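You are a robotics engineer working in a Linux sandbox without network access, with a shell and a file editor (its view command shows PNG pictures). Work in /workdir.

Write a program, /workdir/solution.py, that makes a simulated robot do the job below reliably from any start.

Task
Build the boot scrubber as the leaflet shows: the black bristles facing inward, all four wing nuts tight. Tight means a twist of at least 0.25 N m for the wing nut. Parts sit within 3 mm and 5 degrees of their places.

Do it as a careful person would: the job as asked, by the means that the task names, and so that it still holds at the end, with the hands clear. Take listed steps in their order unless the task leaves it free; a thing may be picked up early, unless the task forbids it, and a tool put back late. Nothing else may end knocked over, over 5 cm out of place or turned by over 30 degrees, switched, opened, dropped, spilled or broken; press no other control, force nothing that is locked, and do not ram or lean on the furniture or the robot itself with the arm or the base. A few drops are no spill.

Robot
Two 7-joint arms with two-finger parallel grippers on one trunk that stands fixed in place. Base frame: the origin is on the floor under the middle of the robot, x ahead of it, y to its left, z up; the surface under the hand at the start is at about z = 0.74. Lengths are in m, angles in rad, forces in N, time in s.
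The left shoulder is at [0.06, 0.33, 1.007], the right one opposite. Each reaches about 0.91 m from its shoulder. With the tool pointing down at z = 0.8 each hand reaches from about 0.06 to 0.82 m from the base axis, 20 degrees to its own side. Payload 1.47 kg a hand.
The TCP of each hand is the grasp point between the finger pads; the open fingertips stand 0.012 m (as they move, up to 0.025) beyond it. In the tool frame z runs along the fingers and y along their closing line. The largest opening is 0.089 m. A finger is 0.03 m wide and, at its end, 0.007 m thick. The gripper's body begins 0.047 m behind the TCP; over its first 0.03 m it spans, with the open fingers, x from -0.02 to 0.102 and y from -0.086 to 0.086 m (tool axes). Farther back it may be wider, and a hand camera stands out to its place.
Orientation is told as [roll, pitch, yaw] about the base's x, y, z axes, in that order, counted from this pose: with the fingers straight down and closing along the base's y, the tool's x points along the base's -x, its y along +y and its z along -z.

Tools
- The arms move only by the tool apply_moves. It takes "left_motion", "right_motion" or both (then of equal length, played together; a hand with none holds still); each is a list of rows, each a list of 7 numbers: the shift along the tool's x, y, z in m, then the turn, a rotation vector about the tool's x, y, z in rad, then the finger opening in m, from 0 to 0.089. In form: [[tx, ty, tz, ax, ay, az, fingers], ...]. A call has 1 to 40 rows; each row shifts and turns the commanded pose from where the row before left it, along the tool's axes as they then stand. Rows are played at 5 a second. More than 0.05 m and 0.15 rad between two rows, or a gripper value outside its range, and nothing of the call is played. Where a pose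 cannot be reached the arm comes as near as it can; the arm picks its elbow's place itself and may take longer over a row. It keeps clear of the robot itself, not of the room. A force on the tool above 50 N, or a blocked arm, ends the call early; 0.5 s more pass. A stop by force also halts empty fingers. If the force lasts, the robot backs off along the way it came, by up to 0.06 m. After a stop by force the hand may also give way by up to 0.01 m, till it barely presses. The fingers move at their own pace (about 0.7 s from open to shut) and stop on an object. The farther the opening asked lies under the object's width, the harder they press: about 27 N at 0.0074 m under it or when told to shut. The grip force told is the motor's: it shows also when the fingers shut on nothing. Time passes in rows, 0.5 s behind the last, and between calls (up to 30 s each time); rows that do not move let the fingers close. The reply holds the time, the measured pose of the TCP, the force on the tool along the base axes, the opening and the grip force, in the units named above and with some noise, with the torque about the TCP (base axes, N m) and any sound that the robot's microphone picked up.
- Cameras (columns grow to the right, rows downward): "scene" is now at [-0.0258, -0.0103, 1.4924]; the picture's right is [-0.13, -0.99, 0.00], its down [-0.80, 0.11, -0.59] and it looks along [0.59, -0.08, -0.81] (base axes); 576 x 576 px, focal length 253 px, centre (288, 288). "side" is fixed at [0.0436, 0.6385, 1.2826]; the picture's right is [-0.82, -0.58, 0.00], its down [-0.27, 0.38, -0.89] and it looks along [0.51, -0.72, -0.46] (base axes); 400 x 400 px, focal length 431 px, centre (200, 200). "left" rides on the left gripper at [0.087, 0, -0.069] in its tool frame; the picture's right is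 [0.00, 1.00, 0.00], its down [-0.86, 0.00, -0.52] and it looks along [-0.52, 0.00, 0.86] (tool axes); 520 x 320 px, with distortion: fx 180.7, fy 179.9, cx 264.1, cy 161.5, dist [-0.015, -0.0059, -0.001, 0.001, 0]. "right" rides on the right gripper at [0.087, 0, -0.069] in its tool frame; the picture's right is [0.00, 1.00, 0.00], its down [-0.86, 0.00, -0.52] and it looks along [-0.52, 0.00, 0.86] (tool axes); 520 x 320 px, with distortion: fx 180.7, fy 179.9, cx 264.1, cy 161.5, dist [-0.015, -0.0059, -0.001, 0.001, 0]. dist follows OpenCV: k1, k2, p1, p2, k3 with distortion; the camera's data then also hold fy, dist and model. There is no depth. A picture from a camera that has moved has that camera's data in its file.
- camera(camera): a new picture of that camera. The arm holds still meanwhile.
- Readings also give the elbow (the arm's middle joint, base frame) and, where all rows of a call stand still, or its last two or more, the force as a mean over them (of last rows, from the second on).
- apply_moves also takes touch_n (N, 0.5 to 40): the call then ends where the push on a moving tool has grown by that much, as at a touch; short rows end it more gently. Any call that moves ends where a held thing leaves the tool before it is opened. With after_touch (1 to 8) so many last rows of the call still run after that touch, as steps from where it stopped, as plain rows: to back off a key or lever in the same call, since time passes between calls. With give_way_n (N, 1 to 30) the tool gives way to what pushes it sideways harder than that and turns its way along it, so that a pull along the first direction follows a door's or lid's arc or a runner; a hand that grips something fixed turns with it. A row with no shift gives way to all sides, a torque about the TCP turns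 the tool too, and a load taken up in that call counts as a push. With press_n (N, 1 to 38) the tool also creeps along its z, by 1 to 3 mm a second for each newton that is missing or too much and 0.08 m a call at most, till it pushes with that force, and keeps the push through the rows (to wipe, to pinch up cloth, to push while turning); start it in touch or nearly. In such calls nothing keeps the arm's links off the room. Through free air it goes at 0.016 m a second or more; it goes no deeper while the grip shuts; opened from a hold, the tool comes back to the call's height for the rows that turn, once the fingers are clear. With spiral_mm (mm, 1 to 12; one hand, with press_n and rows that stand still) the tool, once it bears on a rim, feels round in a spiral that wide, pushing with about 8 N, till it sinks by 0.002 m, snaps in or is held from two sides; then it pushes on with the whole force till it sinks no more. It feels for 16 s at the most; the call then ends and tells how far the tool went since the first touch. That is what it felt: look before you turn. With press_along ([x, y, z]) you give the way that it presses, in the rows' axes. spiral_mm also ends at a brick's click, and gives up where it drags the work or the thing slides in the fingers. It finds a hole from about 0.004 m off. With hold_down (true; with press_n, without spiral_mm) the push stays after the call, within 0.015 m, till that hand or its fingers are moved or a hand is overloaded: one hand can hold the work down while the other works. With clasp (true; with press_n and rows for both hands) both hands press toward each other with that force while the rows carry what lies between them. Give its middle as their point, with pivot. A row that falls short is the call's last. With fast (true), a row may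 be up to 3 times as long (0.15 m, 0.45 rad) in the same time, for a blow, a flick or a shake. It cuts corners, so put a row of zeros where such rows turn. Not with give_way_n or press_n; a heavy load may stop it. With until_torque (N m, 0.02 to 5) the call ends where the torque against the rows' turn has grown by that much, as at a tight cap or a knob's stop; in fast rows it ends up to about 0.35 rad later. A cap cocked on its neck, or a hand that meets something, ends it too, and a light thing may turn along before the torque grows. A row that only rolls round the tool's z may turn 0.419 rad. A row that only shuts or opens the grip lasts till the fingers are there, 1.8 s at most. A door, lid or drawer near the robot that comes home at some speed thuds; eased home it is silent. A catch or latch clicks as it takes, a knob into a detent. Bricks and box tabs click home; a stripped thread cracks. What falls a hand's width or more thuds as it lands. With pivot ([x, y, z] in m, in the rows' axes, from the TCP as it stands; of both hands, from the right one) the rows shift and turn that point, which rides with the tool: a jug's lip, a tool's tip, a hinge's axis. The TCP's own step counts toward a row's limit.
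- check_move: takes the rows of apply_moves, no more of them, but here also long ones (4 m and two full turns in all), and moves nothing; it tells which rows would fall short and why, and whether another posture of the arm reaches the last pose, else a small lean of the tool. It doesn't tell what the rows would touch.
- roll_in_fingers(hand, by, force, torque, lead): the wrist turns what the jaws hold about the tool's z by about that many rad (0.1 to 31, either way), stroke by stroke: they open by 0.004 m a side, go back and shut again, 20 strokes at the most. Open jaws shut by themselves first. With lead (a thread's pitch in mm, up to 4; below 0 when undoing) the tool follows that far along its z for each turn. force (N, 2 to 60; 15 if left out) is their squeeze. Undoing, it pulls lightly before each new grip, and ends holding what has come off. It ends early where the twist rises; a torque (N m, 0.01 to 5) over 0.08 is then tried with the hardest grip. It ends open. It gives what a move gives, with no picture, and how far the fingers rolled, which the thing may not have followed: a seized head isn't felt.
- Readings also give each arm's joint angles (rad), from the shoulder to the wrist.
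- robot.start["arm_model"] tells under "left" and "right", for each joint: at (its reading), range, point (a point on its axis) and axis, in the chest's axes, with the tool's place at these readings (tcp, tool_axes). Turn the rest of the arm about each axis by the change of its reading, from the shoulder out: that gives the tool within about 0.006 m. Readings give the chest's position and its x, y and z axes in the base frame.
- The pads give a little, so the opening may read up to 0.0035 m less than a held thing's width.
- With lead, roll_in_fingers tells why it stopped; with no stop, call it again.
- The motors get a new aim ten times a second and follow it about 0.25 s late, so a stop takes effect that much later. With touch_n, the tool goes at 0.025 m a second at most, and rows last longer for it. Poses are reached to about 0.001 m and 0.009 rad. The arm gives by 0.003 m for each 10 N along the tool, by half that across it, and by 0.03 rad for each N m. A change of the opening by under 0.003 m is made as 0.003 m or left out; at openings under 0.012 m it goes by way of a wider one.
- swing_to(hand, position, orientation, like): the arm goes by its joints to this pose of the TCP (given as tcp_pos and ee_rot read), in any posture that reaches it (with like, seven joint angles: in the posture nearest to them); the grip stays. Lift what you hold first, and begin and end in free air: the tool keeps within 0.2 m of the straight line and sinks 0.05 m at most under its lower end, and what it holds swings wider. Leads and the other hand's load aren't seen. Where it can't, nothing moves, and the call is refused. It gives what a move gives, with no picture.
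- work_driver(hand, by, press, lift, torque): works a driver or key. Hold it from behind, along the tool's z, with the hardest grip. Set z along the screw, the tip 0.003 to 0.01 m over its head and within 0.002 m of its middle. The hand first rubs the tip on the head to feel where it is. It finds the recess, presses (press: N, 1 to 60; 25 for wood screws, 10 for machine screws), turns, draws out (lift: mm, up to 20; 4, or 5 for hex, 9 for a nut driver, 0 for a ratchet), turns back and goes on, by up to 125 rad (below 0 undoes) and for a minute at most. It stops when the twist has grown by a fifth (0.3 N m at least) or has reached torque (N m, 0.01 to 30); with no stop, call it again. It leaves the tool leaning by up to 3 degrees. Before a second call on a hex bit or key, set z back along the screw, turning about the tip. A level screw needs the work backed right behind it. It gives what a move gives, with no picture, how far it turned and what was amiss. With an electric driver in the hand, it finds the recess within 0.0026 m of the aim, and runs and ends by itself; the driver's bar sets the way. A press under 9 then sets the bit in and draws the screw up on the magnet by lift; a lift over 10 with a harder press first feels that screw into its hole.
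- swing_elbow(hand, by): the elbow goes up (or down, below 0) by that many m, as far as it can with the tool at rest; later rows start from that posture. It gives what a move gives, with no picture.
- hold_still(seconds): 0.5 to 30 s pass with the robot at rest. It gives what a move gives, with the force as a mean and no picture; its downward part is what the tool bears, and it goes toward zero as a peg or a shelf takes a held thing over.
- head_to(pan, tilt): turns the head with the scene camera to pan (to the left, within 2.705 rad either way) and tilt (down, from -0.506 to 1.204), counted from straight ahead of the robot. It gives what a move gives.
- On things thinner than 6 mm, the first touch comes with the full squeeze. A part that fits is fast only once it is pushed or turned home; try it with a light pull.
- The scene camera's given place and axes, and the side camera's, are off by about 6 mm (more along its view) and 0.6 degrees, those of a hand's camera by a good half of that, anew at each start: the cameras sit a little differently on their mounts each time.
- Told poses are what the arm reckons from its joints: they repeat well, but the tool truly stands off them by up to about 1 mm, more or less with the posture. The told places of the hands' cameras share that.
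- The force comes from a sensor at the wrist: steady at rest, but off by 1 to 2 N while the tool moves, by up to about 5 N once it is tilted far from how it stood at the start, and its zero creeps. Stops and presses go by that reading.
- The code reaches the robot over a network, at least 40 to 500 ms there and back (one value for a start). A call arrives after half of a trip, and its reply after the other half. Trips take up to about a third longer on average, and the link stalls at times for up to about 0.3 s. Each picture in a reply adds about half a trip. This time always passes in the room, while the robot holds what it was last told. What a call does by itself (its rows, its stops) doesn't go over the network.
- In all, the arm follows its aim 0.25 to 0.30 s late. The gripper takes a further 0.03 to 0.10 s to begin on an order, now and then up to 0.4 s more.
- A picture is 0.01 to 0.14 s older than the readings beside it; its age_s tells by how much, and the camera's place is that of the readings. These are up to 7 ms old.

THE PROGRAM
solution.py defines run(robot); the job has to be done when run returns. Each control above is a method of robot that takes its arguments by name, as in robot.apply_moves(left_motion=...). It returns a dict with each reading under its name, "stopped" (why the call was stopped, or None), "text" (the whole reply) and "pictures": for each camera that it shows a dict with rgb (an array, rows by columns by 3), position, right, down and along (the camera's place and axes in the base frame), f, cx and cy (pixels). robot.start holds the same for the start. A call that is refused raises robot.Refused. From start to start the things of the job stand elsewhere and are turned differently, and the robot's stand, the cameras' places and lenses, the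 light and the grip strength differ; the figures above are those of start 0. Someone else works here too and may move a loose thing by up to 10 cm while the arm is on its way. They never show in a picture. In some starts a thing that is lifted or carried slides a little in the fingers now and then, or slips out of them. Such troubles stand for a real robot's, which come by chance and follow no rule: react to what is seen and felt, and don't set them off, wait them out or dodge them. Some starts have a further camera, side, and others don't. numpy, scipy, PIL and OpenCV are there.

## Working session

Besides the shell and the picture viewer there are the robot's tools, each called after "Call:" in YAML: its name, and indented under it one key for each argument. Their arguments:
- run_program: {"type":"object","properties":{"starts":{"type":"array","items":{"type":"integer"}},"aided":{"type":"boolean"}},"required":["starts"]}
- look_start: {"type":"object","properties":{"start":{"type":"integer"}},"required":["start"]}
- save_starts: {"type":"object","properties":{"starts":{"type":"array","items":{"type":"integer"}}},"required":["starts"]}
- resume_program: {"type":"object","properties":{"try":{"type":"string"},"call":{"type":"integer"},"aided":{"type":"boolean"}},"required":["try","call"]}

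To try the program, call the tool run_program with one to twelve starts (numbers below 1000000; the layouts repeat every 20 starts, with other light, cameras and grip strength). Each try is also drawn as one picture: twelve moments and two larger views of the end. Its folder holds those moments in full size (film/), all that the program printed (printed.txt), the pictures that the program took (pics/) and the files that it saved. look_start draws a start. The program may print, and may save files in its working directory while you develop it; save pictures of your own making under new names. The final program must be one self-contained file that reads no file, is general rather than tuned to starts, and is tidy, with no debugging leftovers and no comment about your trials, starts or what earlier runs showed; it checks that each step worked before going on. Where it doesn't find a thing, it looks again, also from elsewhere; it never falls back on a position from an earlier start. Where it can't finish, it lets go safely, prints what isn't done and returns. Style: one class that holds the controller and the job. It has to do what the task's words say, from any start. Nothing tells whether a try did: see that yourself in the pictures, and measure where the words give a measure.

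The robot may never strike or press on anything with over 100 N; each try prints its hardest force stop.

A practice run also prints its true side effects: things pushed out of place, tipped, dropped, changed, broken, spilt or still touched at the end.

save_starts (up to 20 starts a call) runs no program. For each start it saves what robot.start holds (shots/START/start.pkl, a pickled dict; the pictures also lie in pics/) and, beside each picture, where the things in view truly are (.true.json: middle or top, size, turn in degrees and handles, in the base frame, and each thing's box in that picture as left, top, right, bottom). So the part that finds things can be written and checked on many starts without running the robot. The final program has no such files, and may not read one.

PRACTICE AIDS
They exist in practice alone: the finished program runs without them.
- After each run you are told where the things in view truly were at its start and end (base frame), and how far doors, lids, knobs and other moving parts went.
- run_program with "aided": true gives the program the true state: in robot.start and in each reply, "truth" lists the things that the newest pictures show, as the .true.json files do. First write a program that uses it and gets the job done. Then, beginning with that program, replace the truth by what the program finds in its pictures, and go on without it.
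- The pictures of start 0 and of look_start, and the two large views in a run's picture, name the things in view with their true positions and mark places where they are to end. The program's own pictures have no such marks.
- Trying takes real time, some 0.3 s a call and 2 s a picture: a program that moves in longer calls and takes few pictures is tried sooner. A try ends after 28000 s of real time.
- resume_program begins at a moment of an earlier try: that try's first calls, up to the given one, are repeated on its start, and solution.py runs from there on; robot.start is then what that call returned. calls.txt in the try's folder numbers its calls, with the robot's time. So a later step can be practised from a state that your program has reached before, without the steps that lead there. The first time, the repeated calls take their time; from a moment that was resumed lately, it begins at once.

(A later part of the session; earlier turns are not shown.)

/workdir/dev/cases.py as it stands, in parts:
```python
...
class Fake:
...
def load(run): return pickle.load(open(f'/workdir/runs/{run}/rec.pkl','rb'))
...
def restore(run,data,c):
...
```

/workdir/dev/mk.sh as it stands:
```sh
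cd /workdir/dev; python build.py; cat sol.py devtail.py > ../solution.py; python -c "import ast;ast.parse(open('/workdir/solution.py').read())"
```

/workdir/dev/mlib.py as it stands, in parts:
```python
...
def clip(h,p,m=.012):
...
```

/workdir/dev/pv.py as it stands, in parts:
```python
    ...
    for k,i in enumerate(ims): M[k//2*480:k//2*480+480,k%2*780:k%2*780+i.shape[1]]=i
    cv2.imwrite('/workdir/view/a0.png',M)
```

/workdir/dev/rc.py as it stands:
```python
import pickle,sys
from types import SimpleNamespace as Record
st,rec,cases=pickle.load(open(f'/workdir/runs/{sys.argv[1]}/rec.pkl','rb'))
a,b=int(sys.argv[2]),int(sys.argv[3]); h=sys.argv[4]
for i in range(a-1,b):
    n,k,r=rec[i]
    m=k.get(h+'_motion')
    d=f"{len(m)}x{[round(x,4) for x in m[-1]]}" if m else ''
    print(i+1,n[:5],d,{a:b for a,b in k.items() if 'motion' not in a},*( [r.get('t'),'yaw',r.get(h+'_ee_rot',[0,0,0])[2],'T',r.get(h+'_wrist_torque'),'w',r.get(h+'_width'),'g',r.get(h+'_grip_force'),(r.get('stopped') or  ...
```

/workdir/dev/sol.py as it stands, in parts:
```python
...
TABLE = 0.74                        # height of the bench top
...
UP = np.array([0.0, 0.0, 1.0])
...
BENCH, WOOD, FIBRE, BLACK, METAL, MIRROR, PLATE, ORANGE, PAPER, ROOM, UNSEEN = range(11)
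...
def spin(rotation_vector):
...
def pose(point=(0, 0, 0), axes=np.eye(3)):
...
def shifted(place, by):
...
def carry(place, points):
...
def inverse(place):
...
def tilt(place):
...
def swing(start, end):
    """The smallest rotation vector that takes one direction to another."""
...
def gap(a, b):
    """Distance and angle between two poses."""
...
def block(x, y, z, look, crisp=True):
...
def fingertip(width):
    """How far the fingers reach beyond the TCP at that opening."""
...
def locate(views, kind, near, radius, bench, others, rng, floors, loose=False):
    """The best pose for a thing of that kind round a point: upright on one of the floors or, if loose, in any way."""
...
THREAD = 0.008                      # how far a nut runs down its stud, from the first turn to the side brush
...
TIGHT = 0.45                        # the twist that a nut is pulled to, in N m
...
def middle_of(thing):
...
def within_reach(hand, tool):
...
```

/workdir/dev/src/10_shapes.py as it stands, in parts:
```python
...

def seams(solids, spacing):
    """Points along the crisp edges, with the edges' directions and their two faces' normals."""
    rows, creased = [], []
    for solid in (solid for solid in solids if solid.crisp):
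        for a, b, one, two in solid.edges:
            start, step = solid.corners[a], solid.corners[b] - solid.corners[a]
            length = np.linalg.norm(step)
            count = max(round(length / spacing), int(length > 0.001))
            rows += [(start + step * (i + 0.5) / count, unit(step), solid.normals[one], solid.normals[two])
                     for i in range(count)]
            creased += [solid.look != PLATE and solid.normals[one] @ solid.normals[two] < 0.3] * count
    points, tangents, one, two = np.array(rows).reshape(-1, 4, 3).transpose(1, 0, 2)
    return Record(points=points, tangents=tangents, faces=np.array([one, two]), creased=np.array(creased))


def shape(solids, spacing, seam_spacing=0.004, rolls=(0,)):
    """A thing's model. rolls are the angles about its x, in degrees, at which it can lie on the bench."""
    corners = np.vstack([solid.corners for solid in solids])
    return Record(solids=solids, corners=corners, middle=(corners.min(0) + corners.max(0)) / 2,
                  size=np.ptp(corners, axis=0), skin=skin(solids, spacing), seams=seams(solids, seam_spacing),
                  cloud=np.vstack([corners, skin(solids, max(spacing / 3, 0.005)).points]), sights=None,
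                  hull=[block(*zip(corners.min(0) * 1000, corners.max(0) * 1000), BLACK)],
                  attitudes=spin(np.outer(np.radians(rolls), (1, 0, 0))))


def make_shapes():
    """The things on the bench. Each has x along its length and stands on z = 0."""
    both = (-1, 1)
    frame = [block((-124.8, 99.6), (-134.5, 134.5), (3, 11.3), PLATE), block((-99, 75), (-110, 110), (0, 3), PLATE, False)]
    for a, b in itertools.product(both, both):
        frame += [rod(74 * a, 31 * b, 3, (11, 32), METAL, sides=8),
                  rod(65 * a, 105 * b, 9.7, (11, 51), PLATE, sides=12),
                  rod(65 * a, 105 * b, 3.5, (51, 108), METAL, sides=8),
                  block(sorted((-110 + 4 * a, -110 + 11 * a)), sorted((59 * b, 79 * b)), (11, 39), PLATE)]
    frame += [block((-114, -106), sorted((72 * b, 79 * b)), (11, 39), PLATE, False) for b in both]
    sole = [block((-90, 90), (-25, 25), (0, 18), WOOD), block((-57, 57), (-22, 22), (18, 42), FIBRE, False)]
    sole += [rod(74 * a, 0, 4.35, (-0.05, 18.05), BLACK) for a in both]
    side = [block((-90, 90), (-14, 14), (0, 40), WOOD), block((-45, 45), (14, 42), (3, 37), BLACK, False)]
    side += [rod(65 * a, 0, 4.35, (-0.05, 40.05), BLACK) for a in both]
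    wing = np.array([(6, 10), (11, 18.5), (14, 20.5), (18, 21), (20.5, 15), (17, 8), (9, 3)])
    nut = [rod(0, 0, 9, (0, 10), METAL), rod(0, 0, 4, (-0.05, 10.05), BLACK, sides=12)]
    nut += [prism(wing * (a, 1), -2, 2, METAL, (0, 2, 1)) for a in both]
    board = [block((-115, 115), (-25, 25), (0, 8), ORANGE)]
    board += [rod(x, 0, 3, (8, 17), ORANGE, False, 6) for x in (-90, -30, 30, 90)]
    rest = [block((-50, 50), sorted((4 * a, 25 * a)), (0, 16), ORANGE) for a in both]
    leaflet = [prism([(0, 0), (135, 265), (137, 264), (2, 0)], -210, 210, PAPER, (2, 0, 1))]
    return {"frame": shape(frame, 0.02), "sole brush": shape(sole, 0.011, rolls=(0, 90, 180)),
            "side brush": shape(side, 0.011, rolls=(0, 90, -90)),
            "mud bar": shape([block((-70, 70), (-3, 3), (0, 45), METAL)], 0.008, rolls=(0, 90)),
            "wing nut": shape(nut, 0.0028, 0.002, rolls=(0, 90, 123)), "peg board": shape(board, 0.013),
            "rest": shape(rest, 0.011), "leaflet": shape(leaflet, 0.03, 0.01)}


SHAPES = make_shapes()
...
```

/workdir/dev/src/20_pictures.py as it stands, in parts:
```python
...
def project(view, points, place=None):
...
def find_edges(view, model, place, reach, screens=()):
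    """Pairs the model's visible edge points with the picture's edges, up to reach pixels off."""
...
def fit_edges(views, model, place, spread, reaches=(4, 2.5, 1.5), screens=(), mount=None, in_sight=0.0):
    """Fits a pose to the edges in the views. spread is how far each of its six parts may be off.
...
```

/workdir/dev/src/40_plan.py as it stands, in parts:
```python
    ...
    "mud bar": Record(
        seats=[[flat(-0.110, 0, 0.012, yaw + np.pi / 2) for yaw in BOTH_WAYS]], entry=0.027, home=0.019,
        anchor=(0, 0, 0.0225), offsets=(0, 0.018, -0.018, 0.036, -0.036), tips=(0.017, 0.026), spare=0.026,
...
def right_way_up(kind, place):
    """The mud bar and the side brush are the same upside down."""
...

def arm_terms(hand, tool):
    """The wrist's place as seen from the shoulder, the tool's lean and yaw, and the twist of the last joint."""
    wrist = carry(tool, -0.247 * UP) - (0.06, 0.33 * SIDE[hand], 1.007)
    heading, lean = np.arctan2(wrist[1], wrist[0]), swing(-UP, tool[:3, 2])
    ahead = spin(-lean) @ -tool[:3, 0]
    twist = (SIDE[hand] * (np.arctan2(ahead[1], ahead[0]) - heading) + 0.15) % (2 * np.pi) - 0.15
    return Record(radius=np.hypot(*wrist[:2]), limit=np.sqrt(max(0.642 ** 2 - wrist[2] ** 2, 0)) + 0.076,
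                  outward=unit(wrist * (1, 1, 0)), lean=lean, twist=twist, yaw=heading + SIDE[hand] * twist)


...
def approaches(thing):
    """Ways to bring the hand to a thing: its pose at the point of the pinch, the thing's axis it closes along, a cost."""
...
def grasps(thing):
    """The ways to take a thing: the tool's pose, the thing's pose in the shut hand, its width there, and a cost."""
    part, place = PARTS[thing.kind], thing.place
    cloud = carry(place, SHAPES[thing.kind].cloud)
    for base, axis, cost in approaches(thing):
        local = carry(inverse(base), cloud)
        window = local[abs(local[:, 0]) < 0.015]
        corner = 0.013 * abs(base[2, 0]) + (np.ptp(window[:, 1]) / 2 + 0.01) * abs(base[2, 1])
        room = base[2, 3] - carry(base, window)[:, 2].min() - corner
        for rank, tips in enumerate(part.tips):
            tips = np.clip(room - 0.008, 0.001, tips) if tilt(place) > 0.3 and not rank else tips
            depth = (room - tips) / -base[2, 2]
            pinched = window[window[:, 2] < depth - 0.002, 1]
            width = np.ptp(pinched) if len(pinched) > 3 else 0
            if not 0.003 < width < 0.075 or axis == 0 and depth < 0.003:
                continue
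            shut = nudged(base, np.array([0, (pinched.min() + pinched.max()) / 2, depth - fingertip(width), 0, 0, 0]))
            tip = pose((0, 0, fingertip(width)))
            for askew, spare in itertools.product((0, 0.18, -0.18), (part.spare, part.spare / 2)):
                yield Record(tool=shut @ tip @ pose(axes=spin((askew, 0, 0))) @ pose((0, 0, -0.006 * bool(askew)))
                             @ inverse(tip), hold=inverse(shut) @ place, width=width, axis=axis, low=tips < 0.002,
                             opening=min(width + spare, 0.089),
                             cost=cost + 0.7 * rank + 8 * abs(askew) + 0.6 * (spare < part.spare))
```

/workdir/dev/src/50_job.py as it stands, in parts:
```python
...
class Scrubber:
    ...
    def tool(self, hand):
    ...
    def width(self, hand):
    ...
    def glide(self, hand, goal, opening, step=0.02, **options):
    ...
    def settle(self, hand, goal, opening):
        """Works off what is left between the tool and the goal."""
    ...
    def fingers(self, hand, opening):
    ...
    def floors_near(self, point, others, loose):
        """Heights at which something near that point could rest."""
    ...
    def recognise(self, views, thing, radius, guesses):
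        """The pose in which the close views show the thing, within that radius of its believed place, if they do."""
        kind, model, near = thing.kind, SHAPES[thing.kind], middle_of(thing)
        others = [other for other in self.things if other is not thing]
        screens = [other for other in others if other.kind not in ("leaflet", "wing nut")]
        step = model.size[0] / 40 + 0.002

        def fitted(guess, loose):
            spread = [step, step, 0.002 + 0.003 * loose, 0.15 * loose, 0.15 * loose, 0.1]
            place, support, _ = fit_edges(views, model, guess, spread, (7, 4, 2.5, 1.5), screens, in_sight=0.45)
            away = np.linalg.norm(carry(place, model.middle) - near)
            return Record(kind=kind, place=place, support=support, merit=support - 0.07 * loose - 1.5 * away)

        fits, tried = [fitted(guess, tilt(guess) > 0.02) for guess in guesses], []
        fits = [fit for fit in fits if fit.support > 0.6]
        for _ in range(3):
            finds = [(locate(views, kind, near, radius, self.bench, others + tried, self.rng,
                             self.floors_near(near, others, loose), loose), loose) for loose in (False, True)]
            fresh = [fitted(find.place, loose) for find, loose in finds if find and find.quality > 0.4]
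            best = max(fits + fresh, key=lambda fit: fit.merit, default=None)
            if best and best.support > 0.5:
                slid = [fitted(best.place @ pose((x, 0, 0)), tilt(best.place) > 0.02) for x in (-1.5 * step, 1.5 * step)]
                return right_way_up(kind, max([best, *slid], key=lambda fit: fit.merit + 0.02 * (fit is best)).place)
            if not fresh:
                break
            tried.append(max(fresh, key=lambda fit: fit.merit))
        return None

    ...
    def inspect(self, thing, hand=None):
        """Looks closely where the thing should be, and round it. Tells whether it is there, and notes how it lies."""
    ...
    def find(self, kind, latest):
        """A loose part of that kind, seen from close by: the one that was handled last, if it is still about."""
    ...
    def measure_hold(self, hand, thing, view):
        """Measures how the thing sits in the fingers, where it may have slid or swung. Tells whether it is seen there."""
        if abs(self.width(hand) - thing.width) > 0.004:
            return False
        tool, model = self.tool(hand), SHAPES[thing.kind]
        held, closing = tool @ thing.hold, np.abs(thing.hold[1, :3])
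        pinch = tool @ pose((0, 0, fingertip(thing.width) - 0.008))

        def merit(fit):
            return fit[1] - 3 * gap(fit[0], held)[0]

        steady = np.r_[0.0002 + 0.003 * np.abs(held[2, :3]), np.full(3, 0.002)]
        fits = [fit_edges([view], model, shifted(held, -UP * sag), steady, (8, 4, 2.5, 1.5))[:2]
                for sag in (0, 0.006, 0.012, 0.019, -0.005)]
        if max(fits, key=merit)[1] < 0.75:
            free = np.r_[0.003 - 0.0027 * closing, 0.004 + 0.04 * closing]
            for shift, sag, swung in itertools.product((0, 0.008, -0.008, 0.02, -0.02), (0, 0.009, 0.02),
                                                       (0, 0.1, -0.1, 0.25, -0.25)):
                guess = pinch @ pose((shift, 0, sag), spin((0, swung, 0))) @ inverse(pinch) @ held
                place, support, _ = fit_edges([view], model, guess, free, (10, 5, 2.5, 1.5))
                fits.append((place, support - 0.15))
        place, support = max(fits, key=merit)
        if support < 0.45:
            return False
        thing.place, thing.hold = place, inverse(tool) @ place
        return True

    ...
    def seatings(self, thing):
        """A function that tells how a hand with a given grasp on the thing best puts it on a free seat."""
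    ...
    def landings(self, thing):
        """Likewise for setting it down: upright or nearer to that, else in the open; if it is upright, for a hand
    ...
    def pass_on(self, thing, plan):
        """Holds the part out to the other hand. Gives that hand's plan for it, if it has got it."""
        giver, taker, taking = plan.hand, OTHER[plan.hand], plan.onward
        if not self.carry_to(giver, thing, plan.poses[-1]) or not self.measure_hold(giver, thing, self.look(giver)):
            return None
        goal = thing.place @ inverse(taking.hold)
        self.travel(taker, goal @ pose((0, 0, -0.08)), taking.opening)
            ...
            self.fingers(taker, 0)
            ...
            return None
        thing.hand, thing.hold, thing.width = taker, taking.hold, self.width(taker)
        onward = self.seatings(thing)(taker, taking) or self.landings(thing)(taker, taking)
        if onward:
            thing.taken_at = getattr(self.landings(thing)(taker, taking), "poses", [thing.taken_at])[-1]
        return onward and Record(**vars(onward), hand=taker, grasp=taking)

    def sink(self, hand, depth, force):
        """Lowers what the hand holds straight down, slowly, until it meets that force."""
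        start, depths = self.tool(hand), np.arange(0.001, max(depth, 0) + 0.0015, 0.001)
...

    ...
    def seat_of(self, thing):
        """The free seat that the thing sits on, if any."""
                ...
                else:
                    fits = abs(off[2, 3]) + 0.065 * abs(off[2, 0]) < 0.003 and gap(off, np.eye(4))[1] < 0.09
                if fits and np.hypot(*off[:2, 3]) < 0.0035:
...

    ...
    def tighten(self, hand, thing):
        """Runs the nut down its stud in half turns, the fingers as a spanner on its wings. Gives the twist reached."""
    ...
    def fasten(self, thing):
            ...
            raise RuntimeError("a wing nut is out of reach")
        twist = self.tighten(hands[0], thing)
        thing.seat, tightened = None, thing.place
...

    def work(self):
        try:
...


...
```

```bash
cd /workdir/dev; python - <<'E'
p='src/10_shapes.py'; s=open(p).read()
s=s.replace('''def seams(solids, spacing):
    """Points along the crisp edges, with the edges' directions and their two faces' normals."""''','''def seams(solids, spacing, least):
    """Points along the crisp edges, with the edges' directions and their two faces' normals."""''')
s=s.replace("count = max(round(length / spacing), int(length > 0.001))","count = max(round(length / spacing), least * int(length > 0.001))")
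s=s.replace("def shape(solids, spacing, seam_spacing=0.004, rolls=(0,)):","def shape(solids, spacing, edge_points=(0.004, 1), rolls=(0,)):")
s=s.replace("seams=seams(solids, seam_spacing)","seams=seams(solids, *edge_points)")
s=s.replace('shape(nut, 0.0028, 0.002,','shape(nut, 0.0028, (0.002, 1),').replace('shape(leaflet, 0.03, 0.01)','shape(leaflet, 0.03, (0.01, 1))')
open(p,'w').write(s)
E
sh mk.sh; cat > t_bar2.py <<'E'
from cases import *
cs=pickle.load(open('/tmp/bar.pkl','rb'))
job=Scrubber(Fake({}))
def test(label,verbose=False):
    E=[]
    for run,n,read,a,o in cs:
        hand,thing,view=a; job.readings=read
        if thing.width>0.02 or min(o['tilt'],180-o['tilt'])>3: continue
        for up in (0,0.008,0.018):
            t=copy.deepcopy(thing); held=job.tool(hand)@t.hold
            mid=carry(held,SHAPES['mud bar'].middle); held=shifted(held,UP*(o['centre'][2]+up-mid[2])); t.hold=inverse(job.tool(hand))@held
            ok=job.measure_hold(hand,t,view)
            e=(middle_of(t)-o['centre'])*1e3; e=np.r_[e@t.place[:3,0],e[2],np.degrees(tilt(t.place))] if ok else np.full(3,99.)
            E.append(e)
            if verbose and np.abs(e).max()>2: print(run,n,up,e.round(1))
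    E=np.abs(np.array(E)); print(label,len(E),'median',np.median(E,0).round(2),'>1.5',(E>1.5).sum(0),'>3',(E>3).sum(0),'fail',(E[:,0]==99).sum())
if __name__=='__main__':
  for ep in ((0.004,1),(0.008,4),(0.012,6),(0.02,6),(0.012,10)):
    SHAPES['mud bar'].seams=seams(SHAPES['mud bar'].solids,*ep); test(ep)
E
python t_bar2.py
```

```text
(0.004, 1) 93 median [1.07 1.68 0.29] >1.5 [29 48  4] >3 [ 9 32  3] fail 0
(0.008, 4) 93 median [1.25 2.12 0.29] >1.5 [39 55 18] >3 [21 38 11] fail 0
(0.012, 6) 93 median [1.14 2.17 0.45] >1.5 [37 54 29] >3 [25 38 22] fail 0
(0.02, 6) 93 median [1.22 1.67 0.36] >1.5 [38 49 33] >3 [26 33 30] fail 0
(0.012, 10) 93 median [1.05 2.08 0.46] >1.5 [35 56 30] >3 [27 35 23] fail 0
```

```bash
cd /workdir/dev; cat > t_bar3.py <<'E'
from cases import *
cs=pickle.load(open('/tmp/bar.pkl','rb'))
job=Scrubber(Fake({})); ims=[]; seen=set()
SHAPES['mud bar'].seams=seams(SHAPES['mud bar'].solids,0.012,6)
for run,n,read,a,o in cs:
    hand,thing,view=a; job.readings=read
    if thing.width>0.02 or min(o['tilt'],180-o['tilt'])>3: continue
    t=copy.deepcopy(thing); held=job.tool(hand)@t.hold
    mid=carry(held,SHAPES['mud bar'].middle); held=shifted(held,UP*(o['centre'][2]-mid[2]))
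    mid=carry(held,SHAPES['mud bar'].middle); held=shifted(held,held[:3,0]*((o['centre']-mid)@held[:3,0]))
    if (run,hand) in seen and len(ims)%2==0: continue
    seen.add((run,hand))
    im=cv2.resize(np.clip(255*(view.rgb[:,235:295]/255)**0.7,0,255).astype(np.uint8),None,fx=3,fy=3,interpolation=cv2.INTER_CUBIC)[...,::-1].copy()
    for q in project(view,carry(held,SHAPES['mud bar'].corners)): cv2.circle(im,(int((q[0]-235+.5)*3),int((q[1]+.5)*3)),2,(0,0,255),-1)
    e=find_edges(view,SHAPES['mud bar'],held,4)
    for q,w in zip(e.pixels,e.weight): cv2.circle(im,(int((q[0]-235+.5)*3),int((q[1]+.5)*3)),1,(0,int(255*w),int(255*(1-w))),-1)
    cv2.putText(im,run[:3]+run[9:]+' %d'%n,(2,12),0,.45,(0,255,255),1); ims.append(im)
print(len(ims)); cv2.imwrite('/workdir/view/a0.png',np.hstack(ims[:10]))
E
python t_bar3.py
```

```text
18
```

View /workdir/view/a0.png

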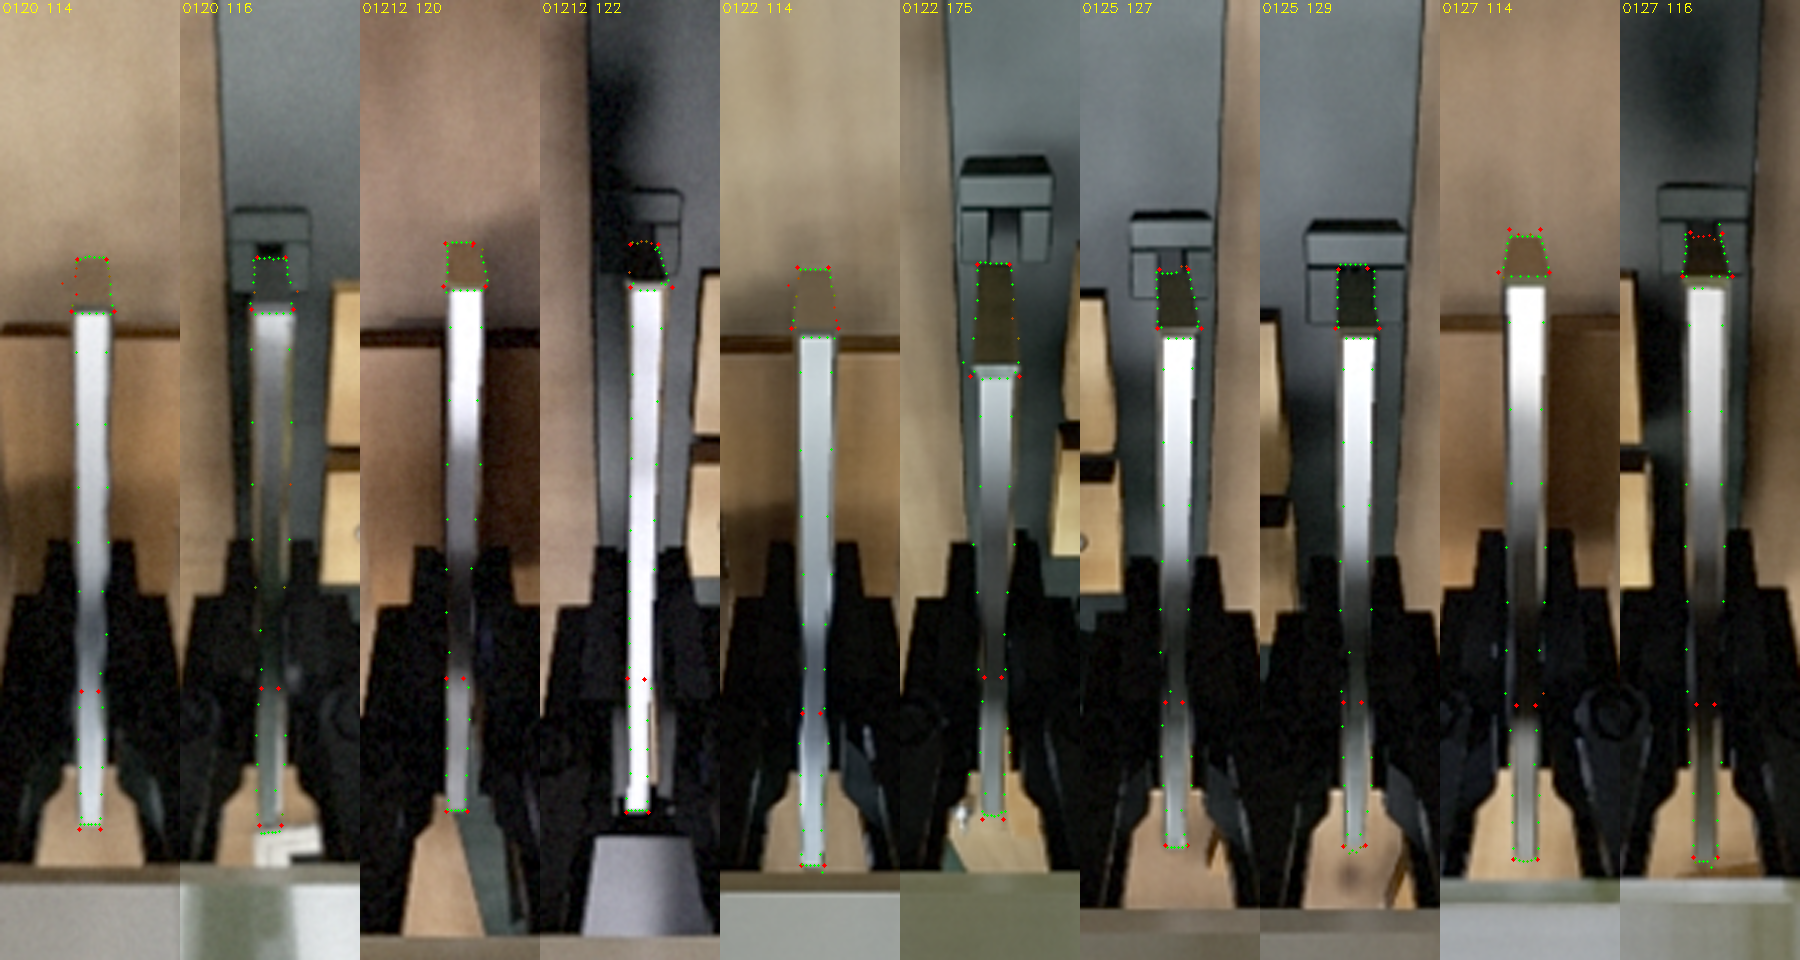

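```bash
cd /workdir/dev; cat > t_bar4.py <<'E'
from t_bar2 import *
def tapered(hw,hl):
    b=block((-70,70),(-3,3),(0,45),METAL)
    b.corners=b.corners.copy(); top=b.corners[:,2]>0.04; b.corners[top,0]*=hl/70; b.corners[top,1]*=hw/3
    return b
for hw,hl in ((2.5,69.5),(2.2,69.2),(2.0,69),(2.2,70)):
  for ep in ((0.004,1),(0.012,4),(0.012,8)):
    SHAPES['mud bar'].seams=seams([tapered(hw,hl)],*ep); test((hw,hl,ep))
E
python t_bar4.py
```

```text
(2.5, 69.5, (0.004, 1)) 93 median [1.05 2.7  0.25] >1.5 [28 62  2] >3 [ 8 45  2] fail 0
(2.5, 69.5, (0.012, 4)) 93 median [0.8  1.23 0.33] >1.5 [27 43 26] >3 [20 29 17] fail 0
(2.5, 69.5, (0.012, 8)) 93 median [0.77 1.15 0.36] >1.5 [25 36 26] >3 [16 23 15] fail 0
(2.2, 69.2, (0.004, 1)) 93 median [1.06 1.25 0.25] >1.5 [28 44  2] >3 [ 8 33  2] fail 0
(2.2, 69.2, (0.012, 4)) 93 median [0.91 1.84 0.33] >1.5 [34 50 19] >3 [15 37 13] fail 0
(2.2, 69.2, (0.012, 8)) 93 median [0.7  1.12 0.33] >1.5 [21 41 18] >3 [ 8 21 10] fail 0
(2.0, 69, (0.004, 1)) 93 median [1.09 1.64 0.26] >1.5 [29 47  4] >3 [10 35  4] fail 0
(2.0, 69, (0.012, 4)) 93 median [0.9  1.39 0.33] >1.5 [33 45 18] >3 [16 37 15] fail 0
(2.0, 69, (0.012, 8)) 93 median [0.64 0.91 0.32] >1.5 [24 31 17] >3 [15 21 13] fail 0
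(2.2, 70, (0.004, 1)) 93 median [1.18 6.21 0.31] >1.5 [40 66 19] >3 [21 53 18] fail 0
(2.2, 70, (0.012, 4)) 93 median [1.46 1.64 0.44] >1.5 [45 48 34] >3 [27 34 33] fail 0
(2.2, 70, (0.012, 8)) 93 median [1.11 1.92 0.49] >1.5 [41 50 36] >3 [25 31 33] fail 0
```

```bash
cd /workdir/dev; python - <<'E'
p='src/10_shapes.py'; s=open(p).read()
s=s.replace("def seams(solids, spacing, least):","def seams(solids, spacing):")
s=s.replace("least * int(length > 0.001))","int(length > 0.001))")
s=s.replace("edge_points=(0.004, 1), rolls","seam_spacing=0.004, rolls").replace("seams(solids, *edge_points)","seams(solids, seam_spacing)")
s=s.replace('(0.002, 1),','0.002,').replace('(0.01, 1))','0.01)')
open(p,'w').write(s)
E
diff src/10_shapes.py src_v2/10_shapes.py; sh mk.sh
cat > t_bar5.py <<'E'
from cases import *
import glob,os
runs=[os.path.basename(r) for r in sorted(glob.glob('/workdir/runs/014_start*'))]
out=[]
for run in runs:
    data=load(run)
    for c in data[2]:
        if c['name']=='recognise' and c['args'][1].kind=='mud bar':
            o=[o for o in c['truth'] if o['name']=='mud bar']
            if o: job,a=restore(run,data,c); out.append((run,c['n'],job,a,o[0]))
print(len(out))
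for b in ((70,3,0),(69.5,2.5,0.5),(69.2,2.4,0.4)):
    SHAPES['mud bar']=shape([block((-b[0],b[0]),(-b[1],b[1]),(b[2],45-b[2]),METAL)],0.008,rolls=(0,90)); E=[]
    for run,n,job,a,o in out:
        p=job.recognise(*a)
        e=np.r_[(carry(p,SHAPES['mud bar'].middle)-o['centre'])*1e3,np.degrees(tilt(p))-min(o['tilt'],180-o['tilt']),o['tilt']] if p is not None else np.full(5,99); E.append(e)
    E=np.array(E); flat_=abs(E[:,4]-90)<10
    print(b); print(' up z',E[~flat_,2].round(1),'xy',np.hypot(*E[~flat_,:2].T).round(1)); print(' flat z',E[flat_,2].round(1),'xy',np.hypot(*E[flat_,:2].T).round(1),'t',E[flat_,3].round(0))
E
python t_bar5.py
```

```text
144,147d143
< 
< def hand_points(opening):
<     return np.vstack([solid.wire for solid in hand_solids(round(1000 * opening))])
< 
29
(70, 3, 0)
 up z [-2.  -0.7 -0.6 -0.9 -1.1 -1.8 -1.3 -0.4  0.6 -0.6 -2.2] xy [0.8 0.6 1.1 1.2 0.6 0.3 1.  0.5 2.4 0.6 1. ]
 flat z [-1.6 -2.5 -3.2 -2.6 -3.   0.6  0.6  0.3 -2.4 -1.  -1.4 -1.   0.8 -0.5 -0.2 -0.   0.4  0.7] xy [0.6 1.3 1.  1.1 0.5 0.1 1.1 1.1 1.1 0.8 0.4 0.8 0.7 0.8 1.5 0.5 0.7 0.6] t [-0. -6. -1. -2. -2. -2. -1. -0. -1. -1. -0. -1. -2. -0. -2. -0. -0. -0.]
(69.5, 2.5, 0.5)
 up z [ 0.9 -0.   0.4  0.2 -0.1  1.2  0.3  0.4  1.3  1.  -1.7] xy [1.3 0.9 1.7 1.7 0.2 1.  0.7 0.7 2.3 0.4 2.7]
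 flat z [-0.8 -2.3 -0.4 -2.2 -1.   1.   2.9  2.5 -1.7 -1.2 -0.8 -1.2 -4.1  0.4  0.   2.8  2.3  3.5] xy [0.4 2.2 0.5 1.6 1.2 1.  2.6 1.8 1.7 0.5 1.  0.3 5.3 1.7 1.5 1.1 1.1 1.4] t [ -0.  -5.  -5.  -2.  -5.  -0.  -0.  -1.  -1.  -2.  -1.  -1. -10.  -1.  -1.  -1.  -2.  -1.]
(69.2, 2.4, 0.4)
 up z [ 1.7  0.1  0.8  0.4 -0.1  1.4  0.3  0.3  1.2  1.2 -1.6] xy [1.9 1.6 2.4 2.1 0.5 1.5 0.8 1.1 2.1 0.5 2.5]
 flat z [-0.7 -1.9 -0.4 -2.2 -1.   1.1  3.4  2.9 -1.9 -1.1 -0.4 -1.3 -4.1  0.7 -0.   3.1  2.6  3.9] xy [1.3 2.  0.3 2.2 1.2 1.1 2.4 2.4 1.  0.2 1.  0.9 4.8 1.8 1.8 1.4 1.8 2.3] t [-1. -3. -5. -2. -6. -1. -1. -0. -0. -1. -1. -1. -9. -0. -1. -1. -1. -2.]
```

```bash
cd /workdir/dev; python - <<'E'
p='src/40_plan.py'; s=open(p).read()
s=s.replace('''def arm_terms(hand, tool):''','''def laid_flat(kind, place):
    """The pose nearest to this one in which the thing lies on the bench with one of its axes plumb."""
    model, axis = SHAPES[kind], np.abs(place[2, :3]).argmax()
    axes = spin(swing(place[:3, axis] * np.sign(place[2, axis]), UP)) @ place[:3, :3]
    level = pose(carry(place, model.middle) - axes @ model.middle, axes)
    return shifted(level, UP * (TABLE - carry(level, model.corners)[:, 2].min()))


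def arm_terms(hand, tool):''')
s=s.replace("entry=0.027, home=0.019,","entry=0.050, home=0.024,")
s=s.replace("""    cloud = carry(place, SHAPES[thing.kind].cloud)
    for base, axis, cost in approaches(thing):""","""    cloud = carry(place, np.vstack([SHAPES[thing.kind].cloud, SHAPES[thing.kind].seams.points]))
    for base, axis, cost in approaches(thing):""")
open(p,'w').write(s)
p='src/50_job.py'; s=open(p).read()
old=s[s.index("        def fitted(guess, loose):"):s.index("            if not fresh:\n")]
new='''        def fitted(guess):
            plumb = np.abs(guess[2, :3]) > 0.9998
            loose = not plumb.any()
            spread = np.r_[np.where(plumb, 0.002, step + 0.001 * loose), np.where(plumb, 0.1, 0.15 * loose)]
            place, support, _ = fit_edges(views, model, guess, spread, (7, 4, 2.5, 1.5), screens, in_sight=0.45)
            away = np.linalg.norm(carry(place, model.middle) - near)
            return Record(kind=kind, place=place, support=support, merit=support - 0.07 * loose - 1.5 * away)

        fits, tried = [fit for fit in map(fitted, guesses) if fit.support > 0.6], []
        for _ in range(3):
            finds = [locate(views, kind, near, radius, self.bench, others + tried, self.rng,
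                            self.floors_near(near, others, loose), loose) for loose in (False, True)]
            fresh = [fitted(find.place) for find in finds if find and find.quality > 0.4]
            best = max(fits + fresh, key=lambda fit: fit.merit, default=None)
            if best and best.support > 0.5:
                rivals = [best.place @ pose((x, 0, 0)) for x in (-1.5 * step, 1.5 * step)]
                rivals += [level for level in [laid_flat(kind, best.place)] if gap(level, best.place)[0] < 0.008]
                best = max([best, *map(fitted, rivals)], key=lambda fit: fit.merit + 0.02 * (fit is best))
                return right_way_up(kind, best.place)
'''
s=s.replace(old,new)
s=s.replace('''        pinch = tool @ pose((0, 0, fingertip(thing.width) - 0.008))

''','''        if thing.kind == "mud bar" and closing[1] > 0.9:        # seen edge-on, it shows only where it is across the fingers
            thing.place = fit_edges([view], model, held, [0, 0.0005, 0, 0, 0, 0.003])[0]
            thing.hold = inverse(tool) @ thing.place
            return True
        pinch = tool @ pose((0, 0, fingertip(thing.width) - 0.008))

''')
s=s.replace("fits = abs(off[2, 3]) + 0.065 * abs(off[2, 0]) < 0.003 and","fits = -0.006 < off[2, 3] < 0.003 - 0.065 * abs(off[2, 0]) and")
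open(p,'w').write(s)
E
sh mk.sh; sed -i 's/^for b in .*/for b in ((70,3,0),):/' t_bar5.py; python t_bar5.py; cat t_rec.py
```

```text
29
(70, 3, 0)
 up z [-2.  -0.7 -0.6 -0.9 -1.1 -1.8 -1.3 -0.4  0.6 -0.6 -2.2] xy [0.8 0.6 1.2 1.2 0.6 0.3 1.  0.5 2.4 0.6 1. ]
 flat z [-0.8 -0.2 -3.  -2.4 -3.   0.7  1.3  0.6 -1.5 -0.6 -1.4 -0.6  0.8  0.7 -1.2  1.1  0.4  0.4] xy [0.3 0.7 1.  0.7 0.5 0.1 1.3 1.2 0.8 0.9 0.2 0.9 0.7 0.8 1.1 0.4 0.7 0.6] t [-0. -0. -0. -1. -2. -0. -1. -0. -0. -1. -1. -1. -2. -0. -0. -0. -0. -0.]
from cases import *
import glob,os
for run in sys.argv[1:]:
    data=load(run)
    for c in data[2]:
        if c['name']!='recognise': continue
        views,kind,near,radius,guesses=c['args']
        if kind!='wing nut' or near[2]<0.8: continue
        job,(views,kind,near,radius,guesses)=restore(run,data,c)
        guesses=guesses[:1]+[s for seat in job.free_seats(kind) for l in PARTS[kind].seats[seat] for s in [job.frame.place@l] if gap(s,guesses[0])[0]<0.04 and gap(s,guesses[0])[1]<1.6]
        r=job.recognise(views,kind,near,radius,guesses)
        tr=[o for o in c['truth'] if o['name']==kind]
        def err(x):
            if x is None or not tr: return 'None'
            m=carry(x,SHAPES[kind].middle); o=min(tr,key=lambda o:np.linalg.norm(m-o['centre'])); return f"{np.linalg.norm(m-o['centre'])*1e3:.1f}mm t{np.degrees(tilt(x)):.0f}/{o['tilt']} away{np.linalg.norm(m-near)*1e3:.0f}"
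        a,b=err(c['result']),err(r)
        print(run,c['n'],a,'|',b)
```

```bash
cd /workdir/dev; sed -n '/def pick/,/def let_go/p' src_v2/50_job.py; awk '$1>=180 && $1<=190' ../runs/014_start40/log.txt | cut -c1-200; python rc.py 014_start40 184 189 left | cut -c1-220
```

```text
    def pick(self, thing, plan):
        """Takes the thing as planned and lifts it. Tells whether it is held, and how is known."""
        hand, grasp = plan.hand, plan.grasp
        relative = inverse(thing.place) @ grasp.tool
        top = carry(inverse(grasp.tool) @ thing.place, SHAPES[thing.kind].corners)[:, 2].min()
        back = pose((0, 0, top - fingertip(grasp.opening) - 0.018))
        self.take_turn(hand)
        self.travel(hand, within_reach(hand, grasp.tool @ back), grasp.opening)
        if not self.track(thing, [self.look(hand)]):
            return False
        goal = thing.place @ relative
        near = goal @ pose((0, 0, back[2, 3] + 0.012))
        self.glide(hand, near, grasp.opening, touch_n=6)
        self.settle(hand, near, grasp.opening)
        beyond = pose((0, 0, 0.004 + fingertip(grasp.width) - fingertip(grasp.opening)) * UP * grasp.low)
        touched = self.glide(hand, goal @ beyond, grasp.opening, 0.005 if grasp.low else 0.01, touch_n=4 if grasp.low else 6)
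        short = (inverse(self.tool(hand)) @ goal)[2, 3]
        if touched and short > 0.004:
            self.glide(hand, within_reach(hand, goal @ back), grasp.opening)
            return False
        self.settle(hand, shifted(goal, UP * 0.0005 * grasp.low), grasp.opening)
        self.fingers(hand, 0)
        thing.hold, thing.width = grasp.hold, grasp.width
        if abs(self.width(hand) - grasp.width) < 0.004:
            thing.width = self.width(hand)
            self.glide(hand, within_reach(hand, shifted(self.tool(hand), UP * 0.02)), 0, 0.008)
            if self.measure_hold(hand, thing, self.look(hand)):
                return True
            if self.width(hand) > 0.002:
                self.glide(hand, goal, 0, 0.008, touch_n=5)
        self.let_go(hand, thing, grasp.opening)
        return False

    def let_go(self, hand, thing, opening):
 180 p 50    378   plan_detour = plan(left c7.2 seatNone ax2 w0.045 op0.071 gc1.6 <0.5411 0.4888 0.7621 y-107.5 t178.2> tw1.0 -> <0.4600 0.0000 0.9600 y-0.0 t135.0> tw3.5)  mud bar<0.5511 0.4479 0.739
 180 p 50    378   > pick mud bar<0.5511 0.4479 0.7393 y-107.6 t88.2> plan(left c7.2 seatNone ax2 w0.045 op0.071 gc1.6 <0.5411 0.4888 0.7621 y-107.5 t178.2> tw1.0 -> <0.4600 0.0000 0.9600 y-0.0 t135.0
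 182 p 51    386    track = True  mud bar<0.5509 0.4482 0.7392 y-107.5 t88.3> ERR[-0.5 -0.  -3.2] tt90 cpu0.0 sup [0.66] 1
 183 p 51    388      play 2 {'touch_n': 6} z0.7685 w0.0696 F [-0.2, 0.5, 0.0] T [-0.04, -0.02, -0.01] tw0.95
 185 p 51    391    STOP stopped in row 5 (left hand): the force on the tool changed by as much as was asked; the commanded pose now lies on the row's line, as far along as th {'touch_n': 4}
 185 p 51    391      play 6 {'touch_n': 4} z0.7596 w0.0696 F [-1.3, 0.7, 1.8] T [-0.06, -0.1, -0.02] tw0.96
 190 p 52    397    measure_hold = True  mud bar<0.5503 0.4484 0.7577 y-107.4 t88.2> hold<-0.0361 -0.0221 -0.0246 y-179.9 t90.0> ERR[-0.2  1.1 -3.6] tt90 cpu0.1 sup [0.83, 0.83, 0.83, 0.72, 0.83] 5
 190 p 52    397   pick = True  mud bar<0.5503 0.4484 0.7577 y-107.4 t88.2> hold<-0.0361 -0.0221 -0.0246 y-179.9 t90.0> cpu0.2
 190 p 52    397   > pass_on mud bar<0.5503 0.4484 0.7577 y-107.4 t88.2> plan(left c7.2 seatNone ax2 w0.045 op0.071 gc1.6 <0.5411 0.4888 0.7621 y-107.5 t178.2> tw1.0 -> <0.4600 0.0000 0.9600 y-0.0 t13
184 apply 2x[0.0, 0.0, 0.0, 0.0, 0.0, 0.0, 0.071] {} 388.9 yaw 1.262 T [-0.03, -0.07, -0.01] w 0.0696 g 0.1 
185 apply 6x[0.0, 0.0, 0.0, 0.0, 0.0, 0.0, 0.071] {'touch_n': 4} 390.8 yaw 1.271 T [-0.06, -0.1, -0.02] w 0.0696 g 0.1 stopped in row 5 (left hand): the force on the tool changed 
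186 apply 2x[0.0, 0.0, 0.0, 0.0, 0.0, 0.0, 0.071] {} 392.1 yaw 1.265 T [0.0, -0.1, -0.01] w 0.0696 g 0.0 
187 apply 2x[0.0, 0.0, 0.0, 0.0, 0.0, 0.0, 0.071] {} 393.3 yaw 1.265 T [0.01, -0.05, 0.0] w 0.0696 g 0.1 
188 apply 1x[0, 0, 0, 0, 0, 0, 0.0] {} 394.8 yaw 1.266 T [0.02, -0.19, -0.05] w 0.0448 g 28.2 
189 apply 5x[0.0, 0.0, 0.0, 0.0, 0.0, 0.0, 0.0] {} 396.8 yaw 1.265 T [0.07, -0.14, -0.02] w 0.0448 g 27.8 
```

```bash
cd /workdir/dev; python - <<'E'
p='src/50_job.py'; s=open(p).read()
old=s[s.index("        beyond = pose((0, 0, 0.004 + fingertip"):s.index("        self.fingers(hand, 0)\n        thing.hold, thing.width, thing.taken_at")]
new='''        growth = fingertip(grasp.width) - fingertip(grasp.opening)      # the fingers get longer as they shut
        if grasp.low:
            touched = self.glide(hand, goal @ pose((0, 0, growth + 0.004)), grasp.opening, 0.005, touch_n=4)
        else:
            touched = self.glide(hand, goal, grasp.opening, 0.01, touch_n=6)
        short = (inverse(self.tool(hand)) @ goal)[2, 3]
        if touched and short > 0.004:
            self.glide(hand, within_reach(hand, goal @ back), grasp.opening)
            return False
        if grasp.low:
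            goal = goal @ pose((0, 0, -0.0006 - max(short + growth, 0)))
        self.settle(hand, goal, grasp.opening)
'''
s=s.replace(old,new)
old=s[s.index("        thing.hand, thing.hold, thing.width = taker, taking.hold, self.width(taker)"):s.index("    def sink(self")]
new='''        thing.hand, thing.hold, thing.width = taker, taking.hold, self.width(taker)
        landing = self.landings(thing)(taker, taking)
        if not landing:
            raise RuntimeError(f"there is no room to put the {thing.kind} down")
        thing.taken_at = landing.poses[-1]
        return Record(**vars(self.seatings(thing)(taker, taking) or landing), hand=taker, grasp=taking)

'''
s=s.replace(old,new)
old=s[s.index("        twist = self.tighten(hands[0], thing)"):s.index("    def work(self)")]
new='''        for _ in range(3):
            tight = self.tighten(hands[0], thing) >= TIGHT
            thing.seat, run_down = None, thing.place
            seen = self.inspect(thing, hands[0]) and self.seat_of(thing) == seat
            high = seen and thing.place[2, 3] > run_down[2, 3] + 0.7 * THREAD
            if not tight and (high or not seen):
                return False
            thing.seat, thing.place = seat, thing.place if seen else run_down
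            if tight and not high:
                return True
        print("A wing nut does not both come down on its brush and get tight.")
        return True

'''
s=s.replace(old,new)
open(p,'w').write(s)
E
sh mk.sh; python - <<'E'
import json,glob,collections,numpy as np
D=collections.defaultdict(list)
for s in range(20):
    seen={}
    for f in glob.glob(f'/workdir/shots/{s}/pics/*.true.json'):
        j=json.load(open(f)); j=j['things'] if isinstance(j,dict) and 'things' in j else j
        for o in j: seen[o['name'],tuple(o.get('centre') or o.get('middle'))]=o
    for (n,c),o in seen.items():
        if n not in('sole brush','side brush','wing nut','mud bar','slotted rest','peg board','scrubber frame','scrubber leaflet'): print(s,n,c,o['size'])
E
```

```text
(no output)
```

```bash
cd /workdir/dev; ls ../shots | head -30 | tr '\n' ' '; ls ../shots/0 ../shots/0/pics; python - <<'E'
import pickle,glob,os
seen={}
for r in sorted(glob.glob('/workdir/runs/*/rec.pkl')):
    try: d=pickle.load(open(r,'rb'))
    except Exception as e: continue
    st,rec=d[0],d[1]; s=int(r.split('start')[1].split('/')[0])
    for x in [st]+[q[2] for q in rec if isinstance(q[2],dict)]:
        for o in x.get('truth') or []:
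            if o['name'] not in('sole brush','side brush','wing nut','mud bar','slotted rest','peg board','scrubber frame','scrubber leaflet'): seen[s%20,o['name']]=(o['centre'],o['size'])
for k,v in sorted(seen.items()): print(k,v)
E
```

```text
0 1 10 11 12 13 14 15 16 17 18 19 2 3 4 5 6 7 8 9 ../shots/0:
pics
start.pkl

../shots/0/pics:
000_left.json
000_left.png
000_left.true.json
000_right.json
000_right.png
000_right.true.json
000_scene.json
000_scene.png
000_scene.true.json
000_side.json
000_side.png
000_side.true.json
(0, 'hand brush') ([0.934, 0.46, 0.779], [0.284, 0.036, 0.078])
(2, 'hand brush') ([0.884, 0.56, 0.779], [0.284, 0.036, 0.078])
(3, 'hand brush') ([0.834, 0.51, 0.779], [0.284, 0.036, 0.078])
(4, 'hand brush') ([0.834, 0.51, 0.779], [0.284, 0.036, 0.078])
(5, 'hand brush') ([0.834, 0.51, 0.779], [0.284, 0.036, 0.078])
(6, 'hand brush') ([0.984, 0.51, 0.779], [0.284, 0.036, 0.078])
(7, 'hand brush') ([0.984, 0.51, 0.779], [0.284, 0.036, 0.078])
(8, 'hand brush') ([0.834, 0.46, 0.779], [0.284, 0.036, 0.078])
(9, 'hand brush') ([0.884, 0.51, 0.779], [0.284, 0.036, 0.078])
(11, 'hand brush') ([0.984, 0.56, 0.779], [0.284, 0.036, 0.078])
(12, 'hand brush') ([0.834, 0.46, 0.779], [0.284, 0.036, 0.078])
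(15, 'hand brush') ([0.934, 0.56, 0.779], [0.284, 0.036, 0.078])
(17, 'hand brush') ([0.934, 0.56, 0.779], [0.284, 0.036, 0.078])
```

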